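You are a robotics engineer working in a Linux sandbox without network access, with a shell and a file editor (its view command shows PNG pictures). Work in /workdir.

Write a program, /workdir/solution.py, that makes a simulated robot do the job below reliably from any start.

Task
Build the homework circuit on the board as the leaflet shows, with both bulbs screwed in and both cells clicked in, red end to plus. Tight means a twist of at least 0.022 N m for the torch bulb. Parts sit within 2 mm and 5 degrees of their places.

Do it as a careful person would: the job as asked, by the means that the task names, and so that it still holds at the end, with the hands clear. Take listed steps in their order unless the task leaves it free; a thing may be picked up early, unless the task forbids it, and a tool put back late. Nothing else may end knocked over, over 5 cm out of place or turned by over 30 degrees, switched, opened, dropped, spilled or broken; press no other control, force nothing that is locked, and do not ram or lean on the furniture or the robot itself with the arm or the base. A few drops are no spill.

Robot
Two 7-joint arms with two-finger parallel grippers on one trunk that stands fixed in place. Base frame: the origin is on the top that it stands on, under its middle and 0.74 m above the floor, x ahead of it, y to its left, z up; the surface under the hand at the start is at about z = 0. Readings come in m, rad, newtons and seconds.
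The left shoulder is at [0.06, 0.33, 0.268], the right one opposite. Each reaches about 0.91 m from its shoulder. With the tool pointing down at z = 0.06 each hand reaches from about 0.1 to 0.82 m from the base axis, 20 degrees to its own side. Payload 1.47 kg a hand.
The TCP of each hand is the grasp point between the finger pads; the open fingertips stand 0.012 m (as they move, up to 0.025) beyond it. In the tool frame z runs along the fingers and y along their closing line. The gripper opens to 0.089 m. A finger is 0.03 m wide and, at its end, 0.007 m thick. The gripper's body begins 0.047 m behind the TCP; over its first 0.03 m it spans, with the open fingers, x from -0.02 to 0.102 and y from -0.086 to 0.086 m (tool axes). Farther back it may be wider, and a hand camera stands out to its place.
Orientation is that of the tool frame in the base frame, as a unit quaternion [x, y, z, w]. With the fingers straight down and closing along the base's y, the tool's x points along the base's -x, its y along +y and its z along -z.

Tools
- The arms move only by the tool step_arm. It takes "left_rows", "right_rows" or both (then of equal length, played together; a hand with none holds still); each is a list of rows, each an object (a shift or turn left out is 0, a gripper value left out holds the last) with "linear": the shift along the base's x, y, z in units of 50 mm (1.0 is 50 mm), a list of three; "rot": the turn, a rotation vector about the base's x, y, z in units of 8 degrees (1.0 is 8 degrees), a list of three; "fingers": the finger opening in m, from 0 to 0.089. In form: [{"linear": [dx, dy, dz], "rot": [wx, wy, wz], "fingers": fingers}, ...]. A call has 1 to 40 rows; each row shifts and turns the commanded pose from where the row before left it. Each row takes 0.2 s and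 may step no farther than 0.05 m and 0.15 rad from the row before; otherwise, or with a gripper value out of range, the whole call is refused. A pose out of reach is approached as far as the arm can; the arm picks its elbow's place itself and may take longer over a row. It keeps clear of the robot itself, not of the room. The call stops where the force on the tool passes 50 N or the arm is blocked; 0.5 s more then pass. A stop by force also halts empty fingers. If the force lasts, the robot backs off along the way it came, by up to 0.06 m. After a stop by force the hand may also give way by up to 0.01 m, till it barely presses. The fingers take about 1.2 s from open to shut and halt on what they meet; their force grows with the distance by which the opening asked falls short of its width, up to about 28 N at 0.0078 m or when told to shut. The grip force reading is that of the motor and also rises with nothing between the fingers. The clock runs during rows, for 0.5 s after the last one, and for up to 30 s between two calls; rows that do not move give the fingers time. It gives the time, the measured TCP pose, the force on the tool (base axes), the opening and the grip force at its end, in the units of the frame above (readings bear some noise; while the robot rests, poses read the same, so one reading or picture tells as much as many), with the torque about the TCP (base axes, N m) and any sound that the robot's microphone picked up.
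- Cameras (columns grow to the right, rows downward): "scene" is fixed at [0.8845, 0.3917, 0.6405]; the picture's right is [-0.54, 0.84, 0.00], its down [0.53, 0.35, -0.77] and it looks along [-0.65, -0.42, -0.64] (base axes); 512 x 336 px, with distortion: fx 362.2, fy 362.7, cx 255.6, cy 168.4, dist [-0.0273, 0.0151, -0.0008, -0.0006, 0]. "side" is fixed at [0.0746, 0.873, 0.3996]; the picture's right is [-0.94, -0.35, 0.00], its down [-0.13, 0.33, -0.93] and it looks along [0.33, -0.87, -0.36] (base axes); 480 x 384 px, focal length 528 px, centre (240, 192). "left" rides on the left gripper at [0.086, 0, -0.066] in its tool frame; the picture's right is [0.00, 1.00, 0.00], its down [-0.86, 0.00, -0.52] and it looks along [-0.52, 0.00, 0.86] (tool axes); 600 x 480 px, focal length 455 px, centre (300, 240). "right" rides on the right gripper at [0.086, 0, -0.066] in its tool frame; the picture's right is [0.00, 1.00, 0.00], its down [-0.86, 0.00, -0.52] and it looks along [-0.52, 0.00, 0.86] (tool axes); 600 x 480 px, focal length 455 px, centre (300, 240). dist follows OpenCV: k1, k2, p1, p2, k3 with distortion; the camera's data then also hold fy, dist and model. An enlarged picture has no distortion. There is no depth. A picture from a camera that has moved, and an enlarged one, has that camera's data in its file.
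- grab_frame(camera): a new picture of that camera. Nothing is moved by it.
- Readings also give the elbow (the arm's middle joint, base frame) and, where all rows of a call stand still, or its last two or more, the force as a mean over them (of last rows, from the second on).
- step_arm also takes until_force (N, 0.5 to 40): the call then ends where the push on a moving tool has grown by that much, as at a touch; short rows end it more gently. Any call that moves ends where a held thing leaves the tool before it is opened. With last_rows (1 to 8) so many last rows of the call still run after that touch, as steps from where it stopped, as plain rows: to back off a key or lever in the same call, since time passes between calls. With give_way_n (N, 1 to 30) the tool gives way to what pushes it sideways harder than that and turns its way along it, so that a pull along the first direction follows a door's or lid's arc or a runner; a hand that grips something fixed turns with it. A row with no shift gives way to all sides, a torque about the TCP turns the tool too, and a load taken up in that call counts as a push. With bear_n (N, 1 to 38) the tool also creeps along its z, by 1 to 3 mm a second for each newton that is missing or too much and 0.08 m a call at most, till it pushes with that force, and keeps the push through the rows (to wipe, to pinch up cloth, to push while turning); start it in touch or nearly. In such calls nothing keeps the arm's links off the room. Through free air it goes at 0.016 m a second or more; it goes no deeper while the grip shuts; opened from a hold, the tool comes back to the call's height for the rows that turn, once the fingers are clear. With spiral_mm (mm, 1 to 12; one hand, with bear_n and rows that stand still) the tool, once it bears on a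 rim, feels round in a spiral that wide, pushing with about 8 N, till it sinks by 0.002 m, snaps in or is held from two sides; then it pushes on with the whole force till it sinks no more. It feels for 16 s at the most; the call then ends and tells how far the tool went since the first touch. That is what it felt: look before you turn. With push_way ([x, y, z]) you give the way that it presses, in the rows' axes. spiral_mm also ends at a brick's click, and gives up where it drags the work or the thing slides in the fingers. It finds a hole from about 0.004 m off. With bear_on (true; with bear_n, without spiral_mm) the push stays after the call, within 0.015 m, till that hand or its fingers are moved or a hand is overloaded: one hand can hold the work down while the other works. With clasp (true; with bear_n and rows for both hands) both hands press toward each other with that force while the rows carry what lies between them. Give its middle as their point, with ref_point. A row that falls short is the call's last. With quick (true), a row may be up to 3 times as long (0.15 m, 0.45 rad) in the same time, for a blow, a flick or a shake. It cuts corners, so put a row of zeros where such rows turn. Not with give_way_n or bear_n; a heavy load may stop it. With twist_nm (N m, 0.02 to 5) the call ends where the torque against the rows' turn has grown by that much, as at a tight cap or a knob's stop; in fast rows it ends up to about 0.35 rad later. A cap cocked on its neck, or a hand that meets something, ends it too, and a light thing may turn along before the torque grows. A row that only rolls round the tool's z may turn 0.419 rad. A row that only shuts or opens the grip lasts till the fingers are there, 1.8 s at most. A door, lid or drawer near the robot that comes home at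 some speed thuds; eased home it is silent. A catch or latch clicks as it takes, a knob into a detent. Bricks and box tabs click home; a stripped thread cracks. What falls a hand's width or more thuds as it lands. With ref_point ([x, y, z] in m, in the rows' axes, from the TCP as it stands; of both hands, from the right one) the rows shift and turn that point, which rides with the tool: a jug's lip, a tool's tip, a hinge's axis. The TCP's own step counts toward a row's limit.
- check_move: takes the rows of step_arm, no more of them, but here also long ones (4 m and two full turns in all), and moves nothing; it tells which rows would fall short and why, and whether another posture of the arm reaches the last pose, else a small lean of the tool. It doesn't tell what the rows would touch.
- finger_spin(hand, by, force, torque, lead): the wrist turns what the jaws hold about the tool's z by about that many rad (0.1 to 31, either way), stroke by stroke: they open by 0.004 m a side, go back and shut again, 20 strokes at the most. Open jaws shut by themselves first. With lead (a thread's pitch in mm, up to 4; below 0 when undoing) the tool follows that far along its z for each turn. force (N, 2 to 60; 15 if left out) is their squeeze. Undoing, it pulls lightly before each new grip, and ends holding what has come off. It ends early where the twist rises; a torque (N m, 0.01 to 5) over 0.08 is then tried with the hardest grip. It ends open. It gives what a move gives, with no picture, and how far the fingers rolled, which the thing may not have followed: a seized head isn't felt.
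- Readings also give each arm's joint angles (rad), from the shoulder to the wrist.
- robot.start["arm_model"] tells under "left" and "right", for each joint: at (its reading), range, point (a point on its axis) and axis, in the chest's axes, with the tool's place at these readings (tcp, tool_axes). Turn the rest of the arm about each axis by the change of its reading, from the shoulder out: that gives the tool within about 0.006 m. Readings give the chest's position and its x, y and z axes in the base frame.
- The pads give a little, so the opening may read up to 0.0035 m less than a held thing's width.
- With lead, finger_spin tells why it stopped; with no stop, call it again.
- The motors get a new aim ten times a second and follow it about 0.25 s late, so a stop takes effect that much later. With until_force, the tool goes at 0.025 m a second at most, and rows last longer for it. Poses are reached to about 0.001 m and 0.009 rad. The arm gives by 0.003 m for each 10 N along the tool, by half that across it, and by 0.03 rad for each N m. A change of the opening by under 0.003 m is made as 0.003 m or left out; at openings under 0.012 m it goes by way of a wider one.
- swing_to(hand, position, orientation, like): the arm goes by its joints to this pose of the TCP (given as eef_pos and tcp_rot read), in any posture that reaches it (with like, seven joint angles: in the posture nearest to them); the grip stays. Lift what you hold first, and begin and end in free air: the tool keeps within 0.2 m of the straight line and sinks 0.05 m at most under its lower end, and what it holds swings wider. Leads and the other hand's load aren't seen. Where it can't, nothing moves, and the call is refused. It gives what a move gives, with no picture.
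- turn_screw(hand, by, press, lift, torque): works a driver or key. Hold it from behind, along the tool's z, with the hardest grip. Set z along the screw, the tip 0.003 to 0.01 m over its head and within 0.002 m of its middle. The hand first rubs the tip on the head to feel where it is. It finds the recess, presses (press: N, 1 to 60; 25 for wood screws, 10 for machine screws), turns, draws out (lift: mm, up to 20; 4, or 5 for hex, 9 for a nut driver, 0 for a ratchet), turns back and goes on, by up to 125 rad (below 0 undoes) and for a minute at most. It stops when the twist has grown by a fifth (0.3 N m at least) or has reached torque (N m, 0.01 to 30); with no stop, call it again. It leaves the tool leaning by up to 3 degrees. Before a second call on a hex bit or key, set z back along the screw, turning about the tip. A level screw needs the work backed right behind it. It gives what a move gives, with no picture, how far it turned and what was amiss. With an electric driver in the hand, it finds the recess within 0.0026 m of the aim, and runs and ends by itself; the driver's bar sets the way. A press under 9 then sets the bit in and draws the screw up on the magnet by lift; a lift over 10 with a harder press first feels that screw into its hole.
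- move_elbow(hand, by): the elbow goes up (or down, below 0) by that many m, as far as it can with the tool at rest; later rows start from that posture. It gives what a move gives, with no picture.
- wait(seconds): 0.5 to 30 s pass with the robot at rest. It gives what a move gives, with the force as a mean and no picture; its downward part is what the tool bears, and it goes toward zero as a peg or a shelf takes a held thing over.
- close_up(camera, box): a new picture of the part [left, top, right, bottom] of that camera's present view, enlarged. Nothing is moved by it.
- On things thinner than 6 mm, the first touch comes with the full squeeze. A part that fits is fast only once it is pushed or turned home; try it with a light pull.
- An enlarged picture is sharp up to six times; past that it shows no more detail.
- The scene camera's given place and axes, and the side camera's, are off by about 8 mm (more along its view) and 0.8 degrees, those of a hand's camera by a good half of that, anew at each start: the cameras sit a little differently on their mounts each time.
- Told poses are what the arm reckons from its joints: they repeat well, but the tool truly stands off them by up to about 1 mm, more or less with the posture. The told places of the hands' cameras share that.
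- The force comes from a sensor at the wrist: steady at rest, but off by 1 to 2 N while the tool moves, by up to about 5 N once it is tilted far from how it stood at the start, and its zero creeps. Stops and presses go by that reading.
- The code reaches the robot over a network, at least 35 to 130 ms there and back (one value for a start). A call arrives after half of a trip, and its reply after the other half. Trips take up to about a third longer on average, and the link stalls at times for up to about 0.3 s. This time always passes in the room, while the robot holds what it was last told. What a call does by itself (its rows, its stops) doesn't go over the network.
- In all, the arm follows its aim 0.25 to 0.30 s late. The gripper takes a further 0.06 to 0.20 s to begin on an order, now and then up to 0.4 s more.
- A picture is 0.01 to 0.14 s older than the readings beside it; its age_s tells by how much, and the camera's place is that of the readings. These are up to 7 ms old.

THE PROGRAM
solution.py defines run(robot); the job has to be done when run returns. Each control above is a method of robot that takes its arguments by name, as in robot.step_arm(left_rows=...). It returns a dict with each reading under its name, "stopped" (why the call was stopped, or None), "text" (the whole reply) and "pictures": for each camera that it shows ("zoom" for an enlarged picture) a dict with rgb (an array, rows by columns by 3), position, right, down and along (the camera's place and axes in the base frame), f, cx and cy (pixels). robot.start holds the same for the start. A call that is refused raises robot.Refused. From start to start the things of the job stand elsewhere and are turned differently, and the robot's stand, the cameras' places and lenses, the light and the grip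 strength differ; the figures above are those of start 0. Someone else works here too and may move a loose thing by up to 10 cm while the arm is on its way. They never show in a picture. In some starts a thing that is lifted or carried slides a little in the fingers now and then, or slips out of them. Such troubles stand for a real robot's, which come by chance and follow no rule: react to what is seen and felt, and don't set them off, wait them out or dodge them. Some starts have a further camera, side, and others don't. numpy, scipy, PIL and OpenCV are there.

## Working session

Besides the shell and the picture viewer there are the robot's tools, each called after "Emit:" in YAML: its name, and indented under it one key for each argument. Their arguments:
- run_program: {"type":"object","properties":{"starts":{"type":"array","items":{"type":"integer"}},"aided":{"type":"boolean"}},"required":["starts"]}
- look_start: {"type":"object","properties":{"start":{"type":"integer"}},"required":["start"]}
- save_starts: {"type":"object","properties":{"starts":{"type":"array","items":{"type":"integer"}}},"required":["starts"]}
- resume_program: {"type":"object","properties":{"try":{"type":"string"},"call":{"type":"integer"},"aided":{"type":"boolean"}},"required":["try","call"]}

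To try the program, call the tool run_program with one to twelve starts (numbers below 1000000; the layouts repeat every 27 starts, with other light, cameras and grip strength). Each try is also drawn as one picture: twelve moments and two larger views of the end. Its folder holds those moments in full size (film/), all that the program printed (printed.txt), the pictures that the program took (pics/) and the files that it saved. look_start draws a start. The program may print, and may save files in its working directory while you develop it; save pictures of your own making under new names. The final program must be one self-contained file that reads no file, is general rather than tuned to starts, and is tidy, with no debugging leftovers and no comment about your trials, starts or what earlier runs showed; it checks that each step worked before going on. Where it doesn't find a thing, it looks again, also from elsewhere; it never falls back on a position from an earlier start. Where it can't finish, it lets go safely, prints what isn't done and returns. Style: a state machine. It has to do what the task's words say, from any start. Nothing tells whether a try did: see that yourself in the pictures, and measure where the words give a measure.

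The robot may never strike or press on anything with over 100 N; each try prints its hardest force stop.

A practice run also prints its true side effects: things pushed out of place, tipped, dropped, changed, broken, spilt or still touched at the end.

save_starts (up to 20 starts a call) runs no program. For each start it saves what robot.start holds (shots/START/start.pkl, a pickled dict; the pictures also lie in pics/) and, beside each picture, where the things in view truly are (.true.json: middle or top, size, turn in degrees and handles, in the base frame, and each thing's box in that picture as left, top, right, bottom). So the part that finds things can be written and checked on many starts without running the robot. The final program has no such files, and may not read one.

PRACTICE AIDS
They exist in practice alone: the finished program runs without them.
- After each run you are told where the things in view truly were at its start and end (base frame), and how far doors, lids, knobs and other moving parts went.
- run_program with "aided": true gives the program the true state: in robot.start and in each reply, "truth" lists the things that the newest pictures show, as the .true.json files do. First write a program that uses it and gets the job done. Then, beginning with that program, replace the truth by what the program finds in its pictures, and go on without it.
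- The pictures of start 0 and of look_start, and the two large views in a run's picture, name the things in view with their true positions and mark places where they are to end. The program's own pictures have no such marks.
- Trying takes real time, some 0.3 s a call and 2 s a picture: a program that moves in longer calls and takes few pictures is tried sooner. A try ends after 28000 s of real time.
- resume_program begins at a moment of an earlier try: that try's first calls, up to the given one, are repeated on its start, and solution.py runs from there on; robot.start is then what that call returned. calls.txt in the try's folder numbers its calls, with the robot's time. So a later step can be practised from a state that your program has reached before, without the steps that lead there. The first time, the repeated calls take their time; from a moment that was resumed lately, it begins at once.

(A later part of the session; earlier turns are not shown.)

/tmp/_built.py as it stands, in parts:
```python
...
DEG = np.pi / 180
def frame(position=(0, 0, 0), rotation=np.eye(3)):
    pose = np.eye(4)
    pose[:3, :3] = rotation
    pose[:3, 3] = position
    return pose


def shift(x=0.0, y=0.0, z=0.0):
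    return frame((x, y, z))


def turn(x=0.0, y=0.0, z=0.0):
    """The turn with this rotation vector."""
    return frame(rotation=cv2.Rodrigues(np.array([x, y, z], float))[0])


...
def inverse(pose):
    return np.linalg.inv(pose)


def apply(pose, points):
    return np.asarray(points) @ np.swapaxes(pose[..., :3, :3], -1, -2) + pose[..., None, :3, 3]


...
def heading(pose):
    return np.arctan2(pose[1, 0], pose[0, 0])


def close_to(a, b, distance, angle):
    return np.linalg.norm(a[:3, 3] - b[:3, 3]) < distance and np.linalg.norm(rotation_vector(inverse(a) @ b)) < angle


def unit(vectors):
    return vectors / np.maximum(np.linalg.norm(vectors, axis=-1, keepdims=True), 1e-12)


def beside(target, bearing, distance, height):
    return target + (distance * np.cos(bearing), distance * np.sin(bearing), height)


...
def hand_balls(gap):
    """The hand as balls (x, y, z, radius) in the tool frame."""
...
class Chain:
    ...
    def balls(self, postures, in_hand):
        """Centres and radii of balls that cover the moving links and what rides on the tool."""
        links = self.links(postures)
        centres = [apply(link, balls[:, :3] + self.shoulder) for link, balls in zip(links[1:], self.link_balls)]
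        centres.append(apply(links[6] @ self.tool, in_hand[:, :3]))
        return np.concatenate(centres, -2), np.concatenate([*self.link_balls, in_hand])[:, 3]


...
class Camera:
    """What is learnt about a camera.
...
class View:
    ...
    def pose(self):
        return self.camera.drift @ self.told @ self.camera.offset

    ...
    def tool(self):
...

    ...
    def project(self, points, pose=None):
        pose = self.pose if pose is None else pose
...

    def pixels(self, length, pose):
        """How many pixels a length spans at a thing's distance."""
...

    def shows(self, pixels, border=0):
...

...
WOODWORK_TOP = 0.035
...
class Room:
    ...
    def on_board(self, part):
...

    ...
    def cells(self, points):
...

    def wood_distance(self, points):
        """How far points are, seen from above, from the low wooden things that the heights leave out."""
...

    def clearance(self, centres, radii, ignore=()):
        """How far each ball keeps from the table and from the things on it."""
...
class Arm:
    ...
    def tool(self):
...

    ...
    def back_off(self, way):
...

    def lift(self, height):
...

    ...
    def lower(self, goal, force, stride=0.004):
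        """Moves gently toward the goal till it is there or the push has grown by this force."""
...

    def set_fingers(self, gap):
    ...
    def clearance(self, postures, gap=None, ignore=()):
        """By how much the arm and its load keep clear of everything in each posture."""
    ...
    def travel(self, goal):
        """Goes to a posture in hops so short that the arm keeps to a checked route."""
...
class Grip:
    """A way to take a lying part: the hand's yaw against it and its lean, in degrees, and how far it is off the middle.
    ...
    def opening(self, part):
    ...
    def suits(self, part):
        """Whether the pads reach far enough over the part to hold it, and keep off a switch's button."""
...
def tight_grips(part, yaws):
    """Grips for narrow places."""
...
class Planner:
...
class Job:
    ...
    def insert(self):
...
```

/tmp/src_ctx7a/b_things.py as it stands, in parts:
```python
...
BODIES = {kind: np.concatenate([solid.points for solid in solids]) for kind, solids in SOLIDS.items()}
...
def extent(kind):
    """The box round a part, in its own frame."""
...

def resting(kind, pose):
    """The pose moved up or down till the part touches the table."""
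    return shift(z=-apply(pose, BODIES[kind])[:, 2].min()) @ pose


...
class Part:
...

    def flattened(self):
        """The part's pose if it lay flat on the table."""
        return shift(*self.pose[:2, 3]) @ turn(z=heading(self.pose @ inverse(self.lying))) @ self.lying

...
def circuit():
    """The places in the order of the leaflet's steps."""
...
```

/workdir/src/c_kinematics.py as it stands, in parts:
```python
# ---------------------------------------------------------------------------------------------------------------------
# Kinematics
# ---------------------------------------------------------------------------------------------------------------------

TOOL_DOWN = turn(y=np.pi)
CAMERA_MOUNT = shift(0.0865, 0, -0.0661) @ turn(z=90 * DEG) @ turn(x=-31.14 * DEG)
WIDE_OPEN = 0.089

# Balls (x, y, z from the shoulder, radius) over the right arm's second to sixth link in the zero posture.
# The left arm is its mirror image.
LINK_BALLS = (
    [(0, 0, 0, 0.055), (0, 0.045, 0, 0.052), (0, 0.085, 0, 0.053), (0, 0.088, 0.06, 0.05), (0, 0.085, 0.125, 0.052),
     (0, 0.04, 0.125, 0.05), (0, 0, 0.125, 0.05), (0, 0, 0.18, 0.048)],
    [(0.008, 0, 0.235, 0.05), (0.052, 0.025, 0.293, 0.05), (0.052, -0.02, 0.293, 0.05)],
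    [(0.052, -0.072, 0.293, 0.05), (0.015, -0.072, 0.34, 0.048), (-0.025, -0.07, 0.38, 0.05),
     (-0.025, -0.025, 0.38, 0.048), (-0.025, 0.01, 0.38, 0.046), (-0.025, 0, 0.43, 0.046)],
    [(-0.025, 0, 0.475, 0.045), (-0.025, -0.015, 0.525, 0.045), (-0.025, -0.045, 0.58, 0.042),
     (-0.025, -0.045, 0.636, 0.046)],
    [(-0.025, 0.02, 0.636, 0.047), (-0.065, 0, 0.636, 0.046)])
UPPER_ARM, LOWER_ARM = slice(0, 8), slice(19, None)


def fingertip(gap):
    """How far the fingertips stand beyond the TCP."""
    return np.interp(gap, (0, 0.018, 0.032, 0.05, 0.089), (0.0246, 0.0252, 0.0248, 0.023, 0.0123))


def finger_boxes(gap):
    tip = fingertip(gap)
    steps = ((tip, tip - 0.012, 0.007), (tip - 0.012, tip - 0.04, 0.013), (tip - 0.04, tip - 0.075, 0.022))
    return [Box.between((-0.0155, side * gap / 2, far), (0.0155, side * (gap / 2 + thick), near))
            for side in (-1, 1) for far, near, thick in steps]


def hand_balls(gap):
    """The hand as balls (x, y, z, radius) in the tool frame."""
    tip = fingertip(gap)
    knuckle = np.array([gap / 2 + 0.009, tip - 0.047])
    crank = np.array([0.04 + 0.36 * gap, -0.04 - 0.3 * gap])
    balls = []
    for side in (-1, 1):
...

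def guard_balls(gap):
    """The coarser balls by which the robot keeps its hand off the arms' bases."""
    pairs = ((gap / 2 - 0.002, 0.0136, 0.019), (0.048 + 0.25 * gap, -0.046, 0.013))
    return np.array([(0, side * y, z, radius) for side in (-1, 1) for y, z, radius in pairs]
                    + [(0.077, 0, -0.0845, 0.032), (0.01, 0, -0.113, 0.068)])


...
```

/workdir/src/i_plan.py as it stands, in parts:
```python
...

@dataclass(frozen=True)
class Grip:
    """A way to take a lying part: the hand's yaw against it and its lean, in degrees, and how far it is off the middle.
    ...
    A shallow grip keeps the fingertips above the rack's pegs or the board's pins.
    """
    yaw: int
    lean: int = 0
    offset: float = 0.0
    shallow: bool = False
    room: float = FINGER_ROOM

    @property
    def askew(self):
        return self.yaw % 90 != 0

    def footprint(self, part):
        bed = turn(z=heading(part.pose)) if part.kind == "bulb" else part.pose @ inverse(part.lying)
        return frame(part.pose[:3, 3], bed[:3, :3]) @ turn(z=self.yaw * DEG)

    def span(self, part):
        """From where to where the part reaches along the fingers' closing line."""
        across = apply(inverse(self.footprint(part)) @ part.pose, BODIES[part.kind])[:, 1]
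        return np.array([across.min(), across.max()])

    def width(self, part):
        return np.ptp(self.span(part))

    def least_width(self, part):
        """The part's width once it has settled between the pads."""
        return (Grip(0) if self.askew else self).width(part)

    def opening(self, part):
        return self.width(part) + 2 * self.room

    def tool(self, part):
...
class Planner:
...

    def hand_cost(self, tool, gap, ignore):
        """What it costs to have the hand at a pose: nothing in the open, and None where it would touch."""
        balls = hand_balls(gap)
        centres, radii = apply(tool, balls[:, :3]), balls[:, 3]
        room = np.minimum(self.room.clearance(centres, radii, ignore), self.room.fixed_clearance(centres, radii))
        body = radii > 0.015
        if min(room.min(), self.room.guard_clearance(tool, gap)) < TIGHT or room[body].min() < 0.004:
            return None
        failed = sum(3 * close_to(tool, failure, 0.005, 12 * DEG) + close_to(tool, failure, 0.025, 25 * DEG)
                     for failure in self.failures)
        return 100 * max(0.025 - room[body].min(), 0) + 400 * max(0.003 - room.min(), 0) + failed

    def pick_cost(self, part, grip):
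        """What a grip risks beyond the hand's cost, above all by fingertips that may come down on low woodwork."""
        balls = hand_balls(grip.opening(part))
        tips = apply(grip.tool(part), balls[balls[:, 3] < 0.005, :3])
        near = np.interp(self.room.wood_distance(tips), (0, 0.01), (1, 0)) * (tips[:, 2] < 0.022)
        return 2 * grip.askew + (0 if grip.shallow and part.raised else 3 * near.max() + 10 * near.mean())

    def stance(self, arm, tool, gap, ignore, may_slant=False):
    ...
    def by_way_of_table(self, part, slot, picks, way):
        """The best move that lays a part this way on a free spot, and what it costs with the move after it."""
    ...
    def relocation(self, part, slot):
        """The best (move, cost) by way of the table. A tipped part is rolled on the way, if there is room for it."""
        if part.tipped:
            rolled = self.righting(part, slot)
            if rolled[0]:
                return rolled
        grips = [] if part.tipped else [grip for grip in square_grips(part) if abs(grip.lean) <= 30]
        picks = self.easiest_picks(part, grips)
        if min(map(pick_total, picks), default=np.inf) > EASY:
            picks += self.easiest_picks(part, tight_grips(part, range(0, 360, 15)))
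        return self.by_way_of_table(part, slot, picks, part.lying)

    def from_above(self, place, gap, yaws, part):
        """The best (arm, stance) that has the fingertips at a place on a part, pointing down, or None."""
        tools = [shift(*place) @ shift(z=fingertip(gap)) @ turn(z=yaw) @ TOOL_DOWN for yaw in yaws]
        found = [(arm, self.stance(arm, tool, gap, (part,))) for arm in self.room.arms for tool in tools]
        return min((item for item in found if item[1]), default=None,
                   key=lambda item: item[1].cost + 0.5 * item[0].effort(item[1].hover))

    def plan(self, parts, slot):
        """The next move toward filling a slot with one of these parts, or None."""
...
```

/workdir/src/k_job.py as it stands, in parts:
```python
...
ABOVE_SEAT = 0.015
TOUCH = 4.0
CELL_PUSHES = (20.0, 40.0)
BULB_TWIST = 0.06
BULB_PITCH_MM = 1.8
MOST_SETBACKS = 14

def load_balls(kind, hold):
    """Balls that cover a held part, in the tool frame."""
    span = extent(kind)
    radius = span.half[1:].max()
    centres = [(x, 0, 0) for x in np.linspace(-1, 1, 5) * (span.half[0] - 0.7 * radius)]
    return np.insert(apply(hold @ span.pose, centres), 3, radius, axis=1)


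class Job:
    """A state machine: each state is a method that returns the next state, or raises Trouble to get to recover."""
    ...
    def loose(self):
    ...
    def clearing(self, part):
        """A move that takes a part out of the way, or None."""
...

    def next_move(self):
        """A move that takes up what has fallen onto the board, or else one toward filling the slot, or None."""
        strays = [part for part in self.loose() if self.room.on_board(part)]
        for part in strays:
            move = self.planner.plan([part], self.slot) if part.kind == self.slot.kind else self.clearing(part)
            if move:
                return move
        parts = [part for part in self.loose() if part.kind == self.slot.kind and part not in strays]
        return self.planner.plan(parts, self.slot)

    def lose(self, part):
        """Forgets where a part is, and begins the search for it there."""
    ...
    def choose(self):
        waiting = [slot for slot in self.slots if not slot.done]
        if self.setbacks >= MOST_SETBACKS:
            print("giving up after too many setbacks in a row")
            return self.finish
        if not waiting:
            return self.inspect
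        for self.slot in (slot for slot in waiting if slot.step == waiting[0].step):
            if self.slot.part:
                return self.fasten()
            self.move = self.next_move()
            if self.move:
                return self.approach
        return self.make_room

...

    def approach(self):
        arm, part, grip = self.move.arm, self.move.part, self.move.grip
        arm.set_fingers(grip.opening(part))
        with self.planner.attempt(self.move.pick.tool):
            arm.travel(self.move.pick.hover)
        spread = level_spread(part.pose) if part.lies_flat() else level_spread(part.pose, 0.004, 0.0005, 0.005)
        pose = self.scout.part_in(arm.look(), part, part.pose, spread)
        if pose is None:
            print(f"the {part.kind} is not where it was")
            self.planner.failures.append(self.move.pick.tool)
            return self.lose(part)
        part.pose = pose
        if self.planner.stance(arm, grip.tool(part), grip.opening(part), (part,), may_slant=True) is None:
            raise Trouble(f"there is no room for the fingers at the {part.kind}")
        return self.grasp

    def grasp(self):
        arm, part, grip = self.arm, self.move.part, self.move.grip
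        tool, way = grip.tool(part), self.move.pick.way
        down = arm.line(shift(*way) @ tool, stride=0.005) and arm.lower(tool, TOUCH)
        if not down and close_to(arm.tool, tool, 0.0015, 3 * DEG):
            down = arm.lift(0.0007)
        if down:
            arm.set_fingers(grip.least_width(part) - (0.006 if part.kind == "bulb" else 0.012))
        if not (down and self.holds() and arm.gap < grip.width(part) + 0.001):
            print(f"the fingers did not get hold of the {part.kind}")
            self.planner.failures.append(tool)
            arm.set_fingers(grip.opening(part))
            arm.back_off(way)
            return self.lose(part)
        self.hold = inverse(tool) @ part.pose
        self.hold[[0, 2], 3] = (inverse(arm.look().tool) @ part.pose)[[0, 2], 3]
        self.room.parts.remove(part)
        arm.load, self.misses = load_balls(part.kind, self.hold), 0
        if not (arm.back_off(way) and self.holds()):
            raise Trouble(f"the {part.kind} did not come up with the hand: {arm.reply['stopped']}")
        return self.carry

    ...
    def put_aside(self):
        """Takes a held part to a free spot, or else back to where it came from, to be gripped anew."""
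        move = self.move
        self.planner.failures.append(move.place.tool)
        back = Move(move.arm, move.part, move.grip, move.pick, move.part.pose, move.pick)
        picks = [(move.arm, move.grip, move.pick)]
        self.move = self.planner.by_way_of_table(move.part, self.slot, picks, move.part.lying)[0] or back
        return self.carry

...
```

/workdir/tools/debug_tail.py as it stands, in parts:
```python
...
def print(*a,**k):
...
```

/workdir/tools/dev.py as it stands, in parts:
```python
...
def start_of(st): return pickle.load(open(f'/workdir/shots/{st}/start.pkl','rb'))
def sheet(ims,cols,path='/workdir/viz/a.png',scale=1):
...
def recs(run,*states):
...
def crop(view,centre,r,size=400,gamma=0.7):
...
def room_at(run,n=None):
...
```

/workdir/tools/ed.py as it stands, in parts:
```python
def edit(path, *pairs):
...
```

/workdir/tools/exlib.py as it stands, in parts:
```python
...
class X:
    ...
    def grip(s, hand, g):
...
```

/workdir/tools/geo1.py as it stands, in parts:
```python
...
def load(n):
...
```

View /workdir/viz/a.png

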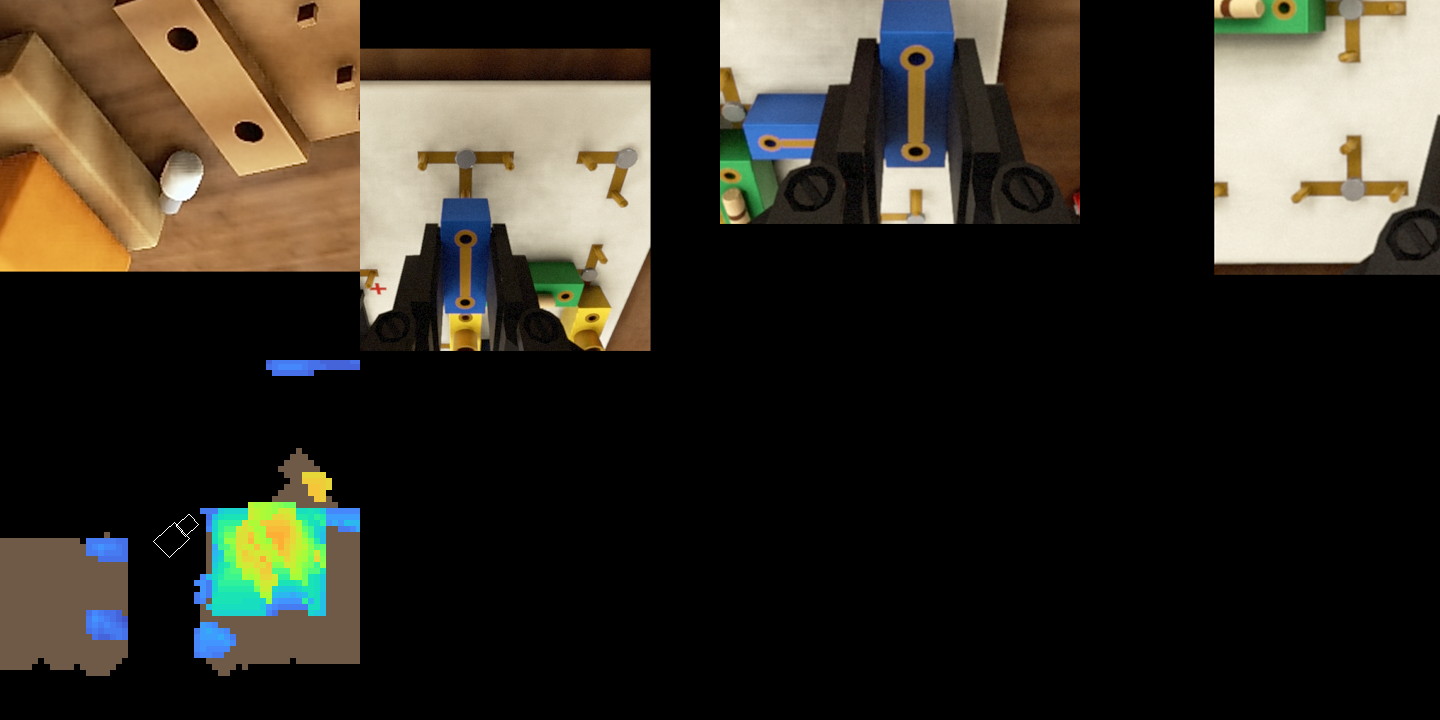

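```bash
cd /workdir; cat > /tmp/p.py <<'E'
import sys; sys.path.insert(0,'tools')
from dev import *
for run in sys.argv[1:]:
  room=room_at(run); P=Planner(room)
  part=[p for p in room.parts if p.kind=='bulb' and p.pose[1,3]<-0.25][0]
  print(part.pose[:3,3],heading(part.pose)/DEG)
  for yaw in (315,330,135,150,300,120):
    for lean in (-50,-36,-24,-12,0,12,24,36,50):
        row=[]
        for off in (-.011,-.007,-.004,0,.004,.007,.011):
            g=Grip(yaw,lean,off,room=0.0028); t=g.tool(part); balls=hand_balls(g.opening(part)); c=apply(t,balls[:,:3]); r=balls[:,3]
            cl=room.clearance(c,r,(part,)); tips=r<0.005
            row.append('%s%5.1f/%5.1f w%4.1f'%(' ' if g.suits(part) else 'x',cl[r<.015].min()*1000,cl[r>.015].min()*1000,room.wood_distance(c[tips]).min()*1000))
        if yaw in(315,135): print(yaw,'%3d'%lean,*row)
  i,j=room.cells(part.pose[:3,3]).astype(int)
  np.set_printoptions(linewidth=250)
  print((room.heights[i+8:i-18:-1,j+12:j-26:-1]*1000).round().astype(int))
E
python /tmp/p.py 028_start74; python - <<'E'
import json,glob
for f in glob.glob('/workdir/shots/20/pics/*scene*.true.json'):
    t=json.load(open(f))
    for x in (t if isinstance(t,list) else t['things']):
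        if 'block' not in x['name'] and 'link' not in x['name']: print({k:v for k,v in x.items() if k!='box'})
E
```

```text
[ 0.44  -0.308  0.007] -46.97811172260017
315 -50 x  1.1/-15.1 w13.8 x  1.9/-15.1 w16.6 x  1.9/-15.1 w13.7    0.3/-15.1 w 9.8   -1.6/-15.1 w 5.8 x -1.8/-15.1 w 2.8 x -2.2/-15.1 w 0.0
315 -36 x  1.8/ -8.2 w14.7 x  1.8/-10.9 w12.8 x  0.1/-12.5 w 9.9   -1.9/-13.3 w 5.9 x -2.2/-13.5 w 2.0 x -2.3/-13.6 w 0.0 x -3.5/-13.7 w 0.0
315 -24 x  1.6/  8.1 w12.1 x  1.6/  7.8 w14.0 x  1.2/  7.7 w11.1   -1.3/  7.7 w 7.2   -2.2/  7.6 w 3.2 x -2.3/  7.6 w 0.2 x -3.9/  5.4 w 0.0
315 -12 x  1.3/  5.5 w 9.8    1.3/  1.5 w13.8    1.3/ -1.5 w13.2   -0.4/ -5.5 w 9.3   -2.2/ -9.5 w 5.3   -2.3/-12.6 w 2.4 x -4.2/-16.4 w 0.0
315   0    2.5/-15.4 w 7.2    2.7/-19.2 w11.2    2.7/-20.7 w14.2    2.6/-21.0 w12.7   -0.6/-21.0 w 8.8   -2.1/-21.0 w 5.8   -6.1/-21.0 w 1.8
315  12 x -0.3/-21.0 w 3.8    1.3/-22.4 w 7.8    1.3/-24.7 w10.8   -1.1/-27.6 w14.8   -4.7/-30.3 w11.2   -7.3/-32.8 w 8.3 x-10.5/-36.5 w 4.3
315  24 x -1.2/-42.2 w 1.6 x -5.1/-41.2 w 5.6   -7.9/-41.6 w 8.6  -10.4/-41.9 w12.6 x-11.5/-43.0 w13.6 x-12.0/-43.0 w10.6 x-12.0/-43.0 w 6.7
315  36 x-10.1/-43.0 w 0.4 x-11.4/-41.5 w 4.4 x-11.5/-39.1 w 7.4  -12.0/-36.9 w11.4 x-12.0/-36.4 w15.4 x-12.0/-35.5 w13.2 x-12.0/-33.0 w 9.3
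315  50 x-12.0/-39.9 w 4.3 x-12.0/-41.4 w 8.3  -12.0/-42.1 w11.3  -12.0/-42.2 w15.3 x-12.0/-42.3 w15.2 x-12.0/-42.2 w12.2 x-12.0/-42.6 w 8.3
135 -50 x-12.0/-42.6 w 8.3 x-12.0/-42.2 w12.2 x-12.0/-42.3 w15.2  -12.0/-42.2 w15.3  -12.0/-42.1 w11.3 x-12.0/-41.4 w 8.3 x-12.0/-39.9 w 4.3
135 -36 x-12.0/-33.0 w 9.3 x-12.0/-35.5 w13.2 x-12.0/-36.4 w15.4  -12.0/-36.9 w11.4 x-11.5/-39.1 w 7.4 x-11.4/-41.5 w 4.4 x-10.1/-43.0 w 0.4
135 -24 x-12.0/-43.0 w 6.7 x-12.0/-43.0 w10.6 x-11.5/-43.0 w13.6  -10.4/-41.9 w12.6   -7.9/-41.6 w 8.6 x -5.1/-41.2 w 5.6 x -1.2/-42.2 w 1.6
135 -12 x-10.5/-36.5 w 4.3   -7.3/-32.8 w 8.3   -4.7/-30.3 w11.2   -1.1/-27.6 w14.8    1.3/-24.7 w10.8    1.3/-22.4 w 7.8 x -0.3/-20.7 w 3.8
135   0   -6.1/-18.0 w 1.8   -2.1/-19.4 w 5.8   -0.6/-19.9 w 8.8    2.6/-20.7 w12.7    2.7/-21.9 w14.2    2.7/-22.0 w11.2    2.5/-22.0 w 7.2
135  12 x -4.2/-22.0 w 0.0   -2.3/-22.0 w 2.4   -2.2/-22.0 w 5.3   -0.4/-22.0 w 9.3    1.3/-22.0 w13.2    1.3/-22.0 w13.8 x  1.3/-22.0 w 9.8
135  24 x -3.9/-21.0 w 0.0 x -2.3/-21.7 w 0.2   -2.2/-22.0 w 3.2   -1.3/-22.0 w 7.2 x  1.2/-22.0 w11.1 x  1.6/-22.0 w14.0 x  1.6/-20.4 w12.1
135  36 x -3.5/-17.2 w 0.0 x -2.3/-13.2 w 0.0 x -2.2/-10.3 w 2.0   -1.9/ -6.3 w 5.9 x  0.1/ -2.3 w 9.9 x  1.8/  0.7 w12.8 x  1.8/  4.4 w14.7
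135  50 x -2.2/  1.2 w 0.0 x -1.8/  1.2 w 2.8   -1.6/  1.3 w 5.8    0.3/  1.3 w 9.8 x  1.9/  1.4 w13.7 x  1.9/  1.4 w16.6 x  1.1/  1.4 w13.8
[[  0   0   0   0   0   0   0   0   0   0   0   0   0   0   0   0   0   0   0   0   0   0   0   0   0   0   0   0   0   0   0   0   0   0   0 186 186 180]
 [  0   0   0   0   0   0   0   0   0   0   0   0   0   0   0   0   0   0   0   0   0   0   0   0   0   0   0   0   0   0   0   0   0   0   0   0 186 180]
 [  0   0   0   0   0   0   0   0   0   0   0   0   0   0   0   0   0   0   0   0   0   0   0   0   0 150 138 144 138 132 126 120 120   0   0   0   0   0]
 [  0   0   0   0   0   0   0   0   0   0   0   0   0   0   0   0   0  24  24  24  66  72  72  72  72 156 150 144 138 132 162 162 150  78  78  84  78  66]
 [  0   0   0   0   0   0   0   0   0   0   0   0   0   0   0   0   0   0  18  60  78  84  84  84  84 162 150 144 138 174 174 168 162  90  90  84  96  90]
 [  0   0   0   0   0   0   0   0   0   0   0   0   0   0   0   0   0   0  24  72  96  96  96  96 168 144 144 180 186 186 186 180 162 144 102  84  78  96]
 [  0   0   0   0   0   0   0   0   0   0   0   0   0   0   0   0   0   0  30  72  96 108 108 162 168 156 138 138 192 192 192 192 174 150 114 102  72  66]
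 [  0   0   0   0   0   0   0   0   0   0   0   0   0   0   0   0   0   0   0  78 102 120 120 168 168 186 150 138 198 198 198 192 174 162 126 102  72  60]
 [ 24  24  24  18  18   0   0   0   0   0   0   0   0   0   0   0   0   0   0  78  96 132 132 168 168 192 150 144 132 192 198 186 174 156 138 120  90  60]
 [ 36  30  30  24  18   0   0   0   0   0   0   0   0   0   0   0   0   0   0  48 102 108 126 168 162 156 186 150 150 174 198 180 168 156 150 126 108 114]
 [ 30  24  24  24  18   0   0   0   0   0   0   0   0   0   0   0   0   0   0  54  66 120 120 162 180 168 162 162 156 150 186 180 162 150 138 126 162 120]
 [ 18  18  18  18  18   0   0   0   0   0   0   0   0   0   0   0   0   0   0  60  72 114 114 156 174 174 168 198 162 144 144 174 162 144 138 120 174 126]
 [  0   0   0   0   0   0   0   0   0   0   0   0   0   0   0   0   0   0   0  66  84  90 108 150 162 162 174 168 186 126 126 162 156 138 126 120 102 132]
 [  0   0   0   0   0   0   0   0   0   0   0   0   0   0   0   0   0   0   0  72  84 102 108 108 156 150 162 180 180 108 108 108 150 144 120 108 108  84]
 [  0   0   0   0   0   0   0   0   0   0   0   0   0   0   0   0   0  30  60  78  90 102 102 102 144 138 150 174 174 162  96  96 138 138 120  84  78  66]
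 [  0   0   0   0   0   0   0   0   0   0   0   0   0   0   0   0  30  36  24  72  96  96  96  96  96  96 138 162 162 156  84  84  84  90 120  84  78  66]
 [  0   0   0   0   0   0   0   0   0   0   0   0   0   0   0   0   0  36  24  72  90  90  90  90  90  90 120 156 156  72  66  66  66  72  84  84  78  66]
 [  0   0   0   0   0   0   0   0   0   0   0   0   0   0   0   0  24  36  24  78  84  84  84  84  84  84  84 144 144  60  54  54  48  54  60  84  78  60]
 [  0   0   0   0   0   0   0   0   0   0   0   0   0   0   0   0  24  30   0  84  84  84  84  84  78  78  78  72 132  42  36  36  36  36  96  54  78  60]
 [  0   0   0   0   0   0   0   0   0   0   0   0   0   0   0   0   0   0  60  78  78  78  78  78  78  78  78  66  36  30  24  24  24  24  24  78  78  60]
 [ 24  18  18  12   0   0   0   0   0   0   0   0   0   0   0   0   0   0   0  72  72  72  72  72  72  72  72  72  30  18   0   0   0   0   0  72  66  60]
 [ 30  24  18  12   6   0   0   0   0   0   0   0   0   0   0   0   0   0   0   0   0   0   0   0   0   0   0   0   0   0   0   0   0   0   0   0   0   0]
 [ 24  30  24  18  12   0   0   0   0   0   0   0   0   0   0   0   0  42  36  30   0   0   0   0   0   0   0   0   0   0   0   0   0   0   0   0   0   0]
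 [ 18  24  24  24  18   0   0   0   0   0   0   0   0   0   0   0  24  42  48  42  36  30   0   0   0   0   0   0   0   0   0   0   0   0   0   0   0   0]
 [ 12  12  18  24  18   0   0   0   0   0   0   0   0   0   0   0  30  42  42  42  48  36  24   0   0   0   0   0   0   0   0   0   0   0   0   0   0   0]
 [  0   0   0   0   0   0   0   0   0   0   0   0   0   0   0   0  30  36  36  36  36  42  30   0   0   0   0   0   0   0   0   0   0   0   0   0   0   0]]
{'name': 'yellow bulb holder', 'centre': [0.295, -0.242, 0.013], 'size': [0.05, 0.018, 0.026], 'yaw': -16.0, 'tilt': 0, 'foot_top_z': [0.0, 0.026]}
{'name': 'yellow bulb holder', 'centre': [0.159, -0.281, 0.013], 'size': [0.05, 0.018, 0.026], 'yaw': -25.0, 'tilt': 0, 'foot_top_z': [0.0, 0.026]}
{'name': 'torch bulb', 'centre': [0.179, -0.02, 0.007], 'size': [0.015, 0.015, 0.029], 'yaw': 138.0, 'tilt': 93, 'foot_top_z': [-0.002, 0.017]}
{'name': 'red-tipped cell', 'centre': [0.302, -0.146, 0.007], 'size': [0.05, 0.014, 0.014], 'yaw': 18.0, 'tilt': 0, 'foot_top_z': [0.0, 0.014]}
{'name': 'torch bulb', 'centre': [0.443, -0.311, 0.007], 'size': [0.015, 0.015, 0.029], 'yaw': -157.0, 'tilt': 93, 'foot_top_z': [-0.002, 0.017]}
{'name': 'red-tipped cell', 'centre': [0.272, -0.302, 0.007], 'size': [0.05, 0.014, 0.014], 'yaw': 68.0, 'tilt': 0, 'foot_top_z': [0.0, 0.014]}
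{'name': 'circuit leaflet', 'centre': [0.605, 0.1, 0.133], 'size': [0.42, 0.193, 0.265], 'yaw': -92.0, 'tilt': 0, 'foot_top_z': [0.0, 0.265]}
{'name': 'wooden push knob', 'centre': [0.365, 0.425, 0.017], 'size': [0.042, 0.042, 0.033], 'yaw': -90.0, 'tilt': 0, 'foot_top_z': [0.0, 0.033]}
{'name': 'bulb and cell rack', 'centre': [0.395, -0.223, 0.007], 'size': [0.112, 0.09, 0.013], 'yaw': -90.0, 'tilt': 0, 'foot_top_z': [0.0, 0.013]}
```

```bash
cd /workdir; cat > /tmp/v.py <<'E'
import sys; sys.path.insert(0,'tools')
from dev import *
st=start_of(20); c=np.array([0.42,-0.36,0.03]); ims=[]
for k in ('scene','side'):
    if k in st['pictures']:
        v=View(st['pictures'][k],Camera()); ims.append(crop(v,c,v.pixels(0.2,shift(*c)),400)[0])
run='028_start74'
R=[r for r in recs(run,'survey','make_room') if r['view'].shows(r['view'].project(c),30)]
R.sort(key=lambda r:-np.linalg.norm((r['view'].eye-c)[:2]))
print([r['view'].eye for r in R])
for r in R[:4]: ims.append(crop(r['view'],c,r['view'].pixels(0.2,shift(*c)),400)[0])
sheet(ims,3)
E
python /tmp/v.py
```

```text
[array([ 0.718, -0.203,  0.47 ]), array([ 0.532, -0.203,  0.49 ]), array([ 0.322, -0.203,  0.49 ]), array([ 0.53 , -0.424,  0.49 ]), array([ 0.32 , -0.423,  0.49 ])]
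```

View /workdir/viz/a.png

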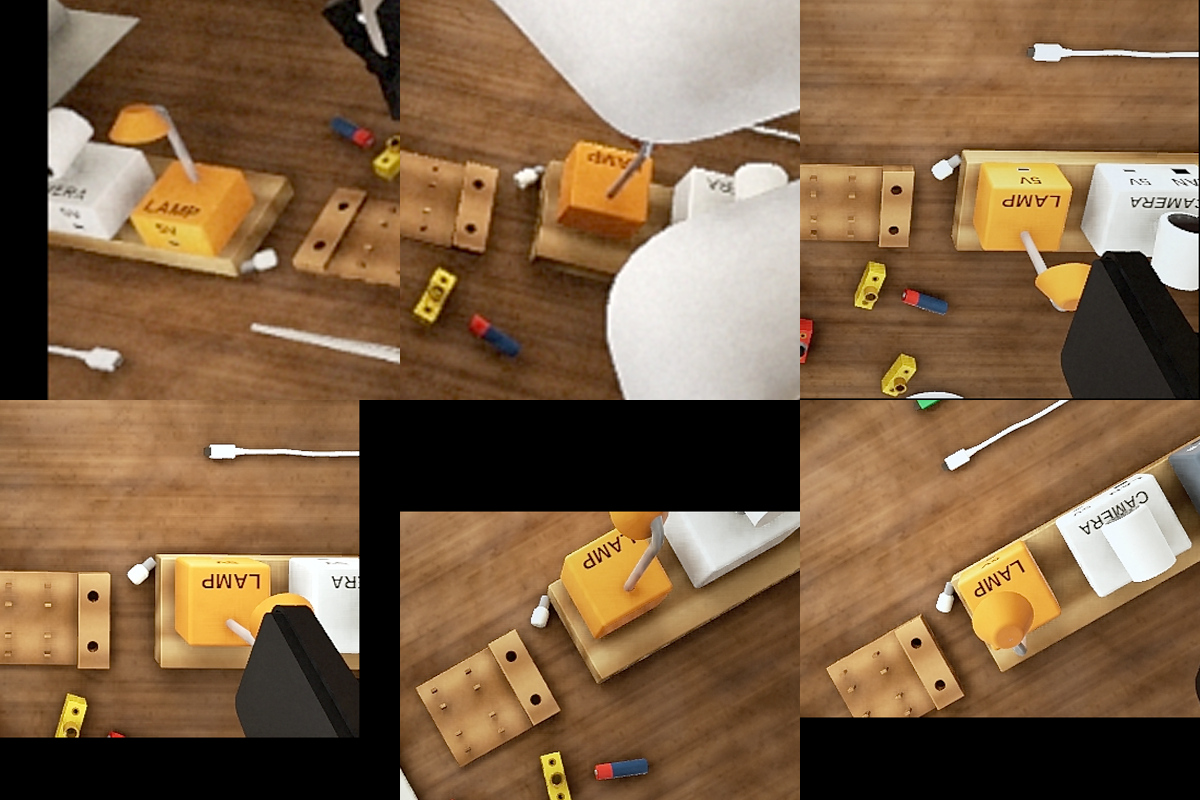

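```bash
cd /workdir; cat > /tmp/p.py <<'E'
import sys; sys.path.insert(0,'tools')
from dev import *
for run in ('028_start55','028_start56','028_start68'):
  room=room_at(run); P=Planner(room)
  part=[p for p in room.parts if p.kind=='bulb' and p.pose[2,3]<0.04][0]
  print(run,(inverse(room.board)@part.pose)[:3,3],heading(part.pose)/DEG,part.tipped,part.raised,room.on_board(part))
  t=time.time(); out=[]
  for g in tight_grips(part,range(0,360,15)):
    tl=g.tool(part); balls=hand_balls(g.opening(part)); c=apply(tl,balls[:,:3]); r=balls[:,3]
    cl=room.clearance(c,r,(part,)); out.append((cl.min(),g,c[cl.argmin()],r[cl.argmin()]))
  out.sort(key=lambda x:-x[0]); print(len(out),time.time()-t)
  for o in out[:4]: print('%.1f'%(o[0]*1000),o[1],apply(inverse(room.board),o[2][None]),o[3])
  i,j=room.cells(part.pose[:3,3]).astype(int); print(room.heights[i-8:i+9,j-8:j+9].max(), room.to_wood[i,j])
E
python /tmp/p.py
```

```text
028_start55 [-0.032 -0.092  0.008] -83.35610646596731 False True True
662 0.9296820163726807
5.2 Grip(yaw=0, lean=0, offset=-0.011, shallow=True, room=0.0028) [[-0.018 -0.092  0.012]] 0.0035
5.2 Grip(yaw=180, lean=0, offset=0.011, shallow=True, room=0.0028) [[-0.018 -0.092  0.012]] 0.0035
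4.1 Grip(yaw=75, lean=0, offset=0.0, shallow=False, room=0.0028) [[-0.023 -0.12   0.008]] 0.0035
4.1 Grip(yaw=75, lean=0, offset=-0.004, shallow=False, room=0.0028) [[-0.027 -0.12   0.008]] 0.0035
0.0 0.13576450198781712
028_start56 [0.017 0.082 0.009] 91.792244949031 False True True
662 0.8181607723236084
-2.3 Grip(yaw=120, lean=50, offset=0.0, shallow=False, room=0.0028) [[0.011 0.105 0.017]] 0.0035
-2.6 Grip(yaw=120, lean=-36, offset=0.0, shallow=False, room=0.0028) [[0.009 0.104 0.013]] 0.0035
-2.6 Grip(yaw=300, lean=36, offset=0.0, shallow=False, room=0.0028) [[0.009 0.104 0.013]] 0.0035
-2.7 Grip(yaw=120, lean=-50, offset=0.004, shallow=False, room=0.0028) [[0.008 0.107 0.02 ]] 0.0065
0.0 0.18110770276274835
028_start68 [-0.033 -0.01   0.008] -11.757992787671776 False True True
662 0.8122491836547852
-1.2 Grip(yaw=0, lean=0, offset=-0.011, shallow=False, room=0.0028) [[-0.034 -0.024  0.007]] 0.0035
-1.2 Grip(yaw=0, lean=0, offset=-0.011, shallow=True, room=0.0028) [[-0.034 -0.024  0.012]] 0.0035
-1.2 Grip(yaw=180, lean=0, offset=0.011, shallow=False, room=0.0028) [[-0.034 -0.024  0.007]] 0.0035
-1.2 Grip(yaw=180, lean=0, offset=0.011, shallow=True, room=0.0028) [[-0.034 -0.024  0.012]] 0.0035
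0.0 0.20047942537826668
```

```bash
cd /workdir; cp -r src /tmp/src_ctx8a; cat > /tmp/e.py <<'E'
import sys; sys.path.insert(0,'tools')
from ed import *
edit('b_things.py',
('''def resting(kind, pose):''','''def covering_balls(kind, pose):
    """Balls (x, y, z, radius) that cover a part at this pose."""
    span = extent(kind)
    radius = span.half[1:].max()
    centres = [(x, 0, 0) for x in np.linspace(-1, 1, 5) * (span.half[0] - 0.7 * radius)]
    return np.insert(apply(pose @ span.pose, centres), 3, radius, axis=1)


def resting(kind, pose):'''),
('''    def flattened(self):
        """The part's pose if it lay flat on the table."""
''','''    @property
    def bed(self):
        """The frame of what the part lies on, at the part's middle. A bulb's is level, however the bulb is tilted."""
        bed = turn(z=heading(self.pose)) if self.kind == "bulb" else self.pose @ inverse(self.lying)
        return frame(self.pose[:3, 3], bed[:3, :3])

    def laying(self):
        """The way in which the part gets onto the table if it is laid there as it lies on its bed."""
        return resting(self.kind, inverse(self.bed) @ self.pose)

    def body(self):
        return apply(self.pose, BODIES[self.kind])

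    def flattened(self):
        """The part's pose if it lay flat on the table."""
'''))
edit('i_plan.py',
('''        bed = turn(z=heading(part.pose)) if part.kind == "bulb" else part.pose @ inverse(part.lying)
        return frame(part.pose[:3, 3], bed[:3, :3]) @ turn(z=self.yaw * DEG)
''','''        return part.bed @ turn(z=self.yaw * DEG)
'''),
("apply(inverse(self.footprint(part)) @ part.pose, BODIES[part.kind])[:, 1]","apply(inverse(self.footprint(part)), part.body())[:, 1]"),
("return self.by_way_of_table(part, slot, picks, part.lying)","return self.by_way_of_table(part, slot, picks, part.laying())"),
("tools = [shift(*place) @ shift(z=fingertip(gap)) @ turn(z=yaw) @ TOOL_DOWN for yaw in yaws]","tools = [fingertips_at(place, gap, yaw) for yaw in yaws]"),
('''@dataclass
class Stance:''','''def fingertips_at(place, gap, yaw, lean=0.0):
    """The tool pose that has the fingers' ends at a place, or their lower edge if they lean."""
    return shift(*place) @ turn(z=yaw) @ turn(y=lean) @ TOOL_DOWN @ shift(0.0155 * np.sign(lean), 0, -fingertip(gap))


@dataclass
class Stance:'''))
edit('k_job.py',
('''def load_balls(kind, hold):
    """Balls that cover a held part, in the tool frame."""
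    span = extent(kind)
    radius = span.half[1:].max()
    centres = [(x, 0, 0) for x in np.linspace(-1, 1, 5) * (span.half[0] - 0.7 * radius)]
    return np.insert(apply(hold @ span.pose, centres), 3, radius, axis=1)


''',''),
("load_balls(part.kind, self.hold)","covering_balls(part.kind, self.hold)"),
("picks, move.part.lying)[0]","picks, move.part.laying())[0]"),
("TOUCH = 4.0\n","TOUCH = 4.0\nSHOVE_FORCE = 8.0\nHARD_PICK = 9.0\n"),
('''    def next_move(self):
        """A move that takes up what has fallen onto the board, or else one toward filling the slot, or None."""
        strays = [part for part in self.loose() if self.room.on_board(part)]
        for part in strays:
            move = self.planner.plan([part], self.slot) if part.kind == self.slot.kind else self.clearing(part)
            if move:
                return move
        parts = [part for part in self.loose() if part.kind == self.slot.kind and part not in strays]
        return self.planner.plan(parts, self.slot)
''','''    def or_shove(self, move, parts):
        """The move, or a shove of one of the parts if there is no move or only a hard one."""
        if move and move.pick.cost < HARD_PICK:
            return move
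        return next(filter(None, (find_shove(self.planner, part) for part in parts)), move)

    def next_move(self):
        """A move that takes up what has fallen onto the board, or else one toward filling the slot, or None."""
        strays = [part for part in self.loose() if self.room.on_board(part)]
        for part in strays:
            move = self.planner.plan([part], self.slot) if part.kind == self.slot.kind else self.clearing(part)
            move = self.or_shove(move, [part])
            if move:
                return move
        parts = [part for part in self.loose() if part.kind == self.slot.kind and part not in strays]
        return self.or_shove(self.planner.plan(parts, self.slot), parts)
'''),
('''            self.move = self.next_move()
            if self.move:
                return self.approach
''','''            self.move = self.next_move()
            if self.move:
                return self.shove if isinstance(self.move, Shove) else self.approach
'''),
('''    def approach(self):''','''    def shove(self):
        arm, start, presses = self.move.arm, self.move.start, self.move.presses
        arm.set_fingers(0.0)
        self.planner.failures.append(start.tool)
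        arm.travel(start.hover)
        if arm.lower(shift(z=0.004) @ start.tool, TOUCH):
            if not arm.lower(shift(z=-0.004 * presses) @ start.tool, TOUCH, stride=0.001) and presses:
                arm.lift(-0.001)
            arm.lower(shift(*self.move.stroke) @ arm.aim, SHOVE_FORCE, stride=0.002)
        arm.back_off(start.way)
        return self.lose(self.move.part)

    def approach(self):'''))
open('/workdir/src/i_shove.py','w').write('''# ---------------------------------------------------------------------------------------------------------------------
# Shoving a part that the fingers cannot get round
# ---------------------------------------------------------------------------------------------------------------------

ALL_ROUND = np.arange(0, 360, 15) * DEG
STROKES = np.arange(0, 0.065, 0.004)
LONGEST_DRAG = 0.02

# Rings (radius, height) round a part that its gripping needs free: for the fingers and for the hand's body.
HAND_RINGS = ((0.012, 0), (0.018, 0), (0.024, 0), (0.06, 0.09))


@dataclass
class Shove:
    """A level stroke of the shut fingertips that pushes a part from behind, or presses on its top and drags it."""
    arm: Arm
    part: Part
    start: Stance
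    stroke: np.ndarray
    presses: bool


def free_strokes(room, part, longest):
    """The level ways along which a part can slide to where it is less hemmed in, the best first."""
    def clearance(centres, radii):
        wood = room.wood_distance(centres) + (centres[..., 2] > WOODWORK_TOP)
        return np.minimum(room.clearance(centres, radii, (part,)), wood - radii)

    lengths, balls = STROKES[STROKES <= longest], covering_balls(part.kind, part.pose)
    ways = np.array([[beside(np.zeros(3), bearing, length, 0) for length in lengths] for bearing in ALL_ROUND])
    left = clearance(balls[:, :3] + ways[:, :, None], balls[:, 3])
    passes = np.logical_and.accumulate((left > np.minimum(left[:, :1], 0) - 0.002).all(-1), axis=1)
    foot = np.append(part.pose[:2, 3], part.body()[:, 2].min() + 0.006)
    rings = np.array([beside(foot, bearing, *ring) for bearing in ALL_ROUND for ring in HAND_RINGS])
    hemmed = np.interp(clearance(rings + ways[:, :, None], 0.0), (0, 0.004), (1, 0)).mean(-1)
    gains = (hemmed[:, :1] - hemmed - 0.5 * lengths) * passes
    best = sorted(zip(gains, ways), key=lambda item: -item[0].max())
    return [way[gain.argmax()] for gain, way in best if gain.max() > max(0.02, 0.4 * gains.max())]


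def pushing_tools(part, way):
    """Poses of the shut hand behind a part, for pushing it along a level direction."""
    body, side = part.body(), np.cross(way, (0, 0, 1))
    behind = part.pose[:3, 3] + way * (((body - part.pose[:3, 3]) @ way).min() - 0.009)
    for height, lean, aside, flip in itertools.product((body[:, 2].min() + 0.003, body[:, 2].max() - 0.004),
                                                       (0, 18, -18, 30, -30), (0, 0.004, -0.004), (0, np.pi)):
        place = np.append((behind + aside * side)[:2], height)
        yield fingertips_at(place, 0.0, np.arctan2(side[1], side[0]) + flip, lean * DEG)


def dragging_tools(part, way):
    """Poses of the shut hand on a part's top; first those that leave a round part room to roll under it."""
    body = part.body()
    top = body[body[:, 2] > body[:, 2].max() - 0.0005].mean(0)
    tools = [fingertips_at(top, 0.0, yaw) @ shift(x, y)
             for yaw in ALL_ROUND for x in (0, 0.005, -0.005, 0.009, -0.009) for y in (0, 0.003, -0.003)]
    return sorted(tools, key=lambda tool: np.linalg.norm((tool[:3, 3] - top + 0.003 * way)[:2]))


def find_shove(planner, part):
    """A shove that gives the fingers more room at a part, or None. A switch is not dragged, for its button."""
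    def is_clear(tool):
        tips = finger_ends(tool, 0.0)
        return (planner.room.wood_distance(tips[tips[:, 2] < 0.022]) > 0.004).all() and (
            planner.hand_cost(tool, 0.0, (part,)) is not None)

    for presses in (False, True)[:1 if part.kind == "switch" else 2]:
        for stroke in free_strokes(planner.room, part, LONGEST_DRAG if presses else STROKES[-1]):
            tools = (dragging_tools if presses else pushing_tools)(part, unit(stroke))
            for tool in tools:
                path = [shift(*share * stroke) @ tool for share in np.linspace(0, 1, 7)]
                if planner.failed(tool) or not all(map(is_clear, path)):
                    continue
                starts = [(arm, planner.stance(arm, tool, 0.0, (part,), may_slant=True)) for arm in planner.room.arms]
                for arm, start in sorted((item for item in starts if item[1]), key=lambda item: item[1].cost):
                    return Shove(arm, part, start, stroke, presses)
    return None


''')
edit('i_plan.py',
('''        failed = sum(3 * close_to(tool, failure, 0.005, 12 * DEG) + close_to(tool, failure, 0.025, 25 * DEG)
                     for failure in self.failures)
        return 100 * max(0.025 - room[body].min(), 0) + 400 * max(0.003 - room.min(), 0) + failed
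''','''        return 100 * max(0.025 - room[body].min(), 0) + 400 * max(0.003 - room.min(), 0) + self.failed(tool)
'''),
('''    def hand_cost(self''','''    def failed(self, tool):
        """What earlier failures at or near a tool pose count against it."""
        return sum(3 * close_to(tool, failure, 0.005, 12 * DEG) + close_to(tool, failure, 0.025, 25 * DEG)
                   for failure in self.failures)

    def hand_cost(self'''),
('''        balls = hand_balls(grip.opening(part))
        tips = apply(grip.tool(part), balls[balls[:, 3] < 0.005, :3])
''','''        tips = finger_ends(grip.tool(part), grip.opening(part))
'''))
edit('c_kinematics.py',
('''def guard_balls(gap):''','''def finger_ends(tool, gap):
    """Points in the fingers' last centimetre."""
    balls = hand_balls(gap)
    return apply(tool, balls[balls[:, 3] < 0.005, :3])


def guard_balls(gap):'''))
E
python /tmp/e.py; ls src
cat > /tmp/p.py <<'E'
import sys; sys.path.insert(0,'tools')
from dev import *
for run in ('028_start55','028_start56','028_start68','028_start74'):
  room=room_at(run); P=Planner(room)
  part=[p for p in room.parts if p.kind=='bulb' and p.pose[2,3]<0.04][0]
  print(run,(inverse(room.board)@part.pose)[:3,3],heading(part.pose)/DEG)
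  slot=circuit()[-1]; t=time.time(); m=P.plan([part],slot); print(' plan',m and (m.grip,m.pick.cost,m.slot),time.time()-t)
  print(' strokes',np.round(np.array(free_strokes(room,part,.064))*1000).tolist())
  t=time.time(); s=find_shove(P,part); print(' shove',s and (s.arm.hand,s.stroke,s.presses,s.start.cost,s.start.tool[:3,3]-part.pose[:3,3],s.start.tool[:3,0],s.start.tool[:3,2]),time.time()-t)
E
python /tmp/p.py
```

```text
a_frames.py
b_things.py
c_kinematics.py
d_views.py
e_fit.py
f_find.py
g_room.py
h_arm.py
i_plan.py
i_shove.py
j_scout.py
k_job.py
028_start55 [-0.032 -0.092  0.008] -83.35610646596731
 plan (Grip(yaw=270, lean=-15, offset=0.0, shallow=False, room=0.0045), np.float64(0.6505489339877639), None) 4.975759983062744
 strokes [[-8.0, 14.0, 0.0], [-5.0, 19.0, 0.0], [-8.0, 8.0, 0.0], [-0.0, -40.0, 0.0], [-11.0, -43.0, 0.0], [11.0, -43.0, 0.0], [-24.0, -42.0, 0.0], [-10.0, 6.0, 0.0], [-14.0, -8.0, 0.0], [-12.0, 3.0, 0.0], [-8.0, 0.0, 0.0], [-8.0, -2.0, 0.0]]
 shove ('left', array([-0.008,  0.014,  0.   ]), False, np.float64(0.7556128122677801), array([ 0.008, -0.029,  0.023]), array([-0.824, -0.476,  0.309]), array([-0.268, -0.155, -0.951])) 0.1455068588256836
028_start56 [0.017 0.082 0.009] 91.792244949031
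 plan None 0.9751553535461426
 strokes [[17.0, -17.0, 0.0], [21.0, -12.0, 0.0], [16.0, -28.0, 0.0], [16.0, -58.0, 0.0], [19.0, -5.0, 0.0], [16.0, 0.0, 0.0], [-0.0, -36.0, 0.0]]
 shove ('right', array([ 0.017, -0.017,  0.   ]), False, np.float64(0.20290079045650478), array([-0.017,  0.017,  0.037]), array([ 0.707,  0.707, -0.   ]), array([-0., -0., -1.])) 0.17883038520812988
028_start68 [-0.033 -0.01   0.008] -11.757992787671776
 plan None 1.082183599472046
 strokes [[-3.0, 12.0, 0.0], [0.0, 8.0, 0.0], [-4.0, 7.0, 0.0], [2.0, 8.0, 0.0], [-6.0, 6.0, 0.0]]
 shove ('left', array([-0.003,  0.012,  0.   ]), True, np.float64(0.837955114747905), array([-0.003, -0.002,  0.033]), array([-0.966, -0.259, -0.   ]), array([ 0.,  0., -1.])) 0.48781418800354004
028_start74 [ 0.126 -0.327 -0.005] -46.97811172260017
 plan (Grip(yaw=330, lean=-24, offset=0.0, shallow=False, room=0.0028), np.float64(7.38139206129624), None) 4.842391014099121
 strokes [[31.0, 31.0, 0.0], [45.0, 26.0, 0.0], [58.0, 16.0, 0.0], [30.0, 52.0, 0.0], [60.0, 0.0, 0.0], [-3.0, 3.0, 0.0], [-3.0, 2.0, 0.0], [-2.0, 3.0, 0.0]]
 shove None 1.1912076473236084
```

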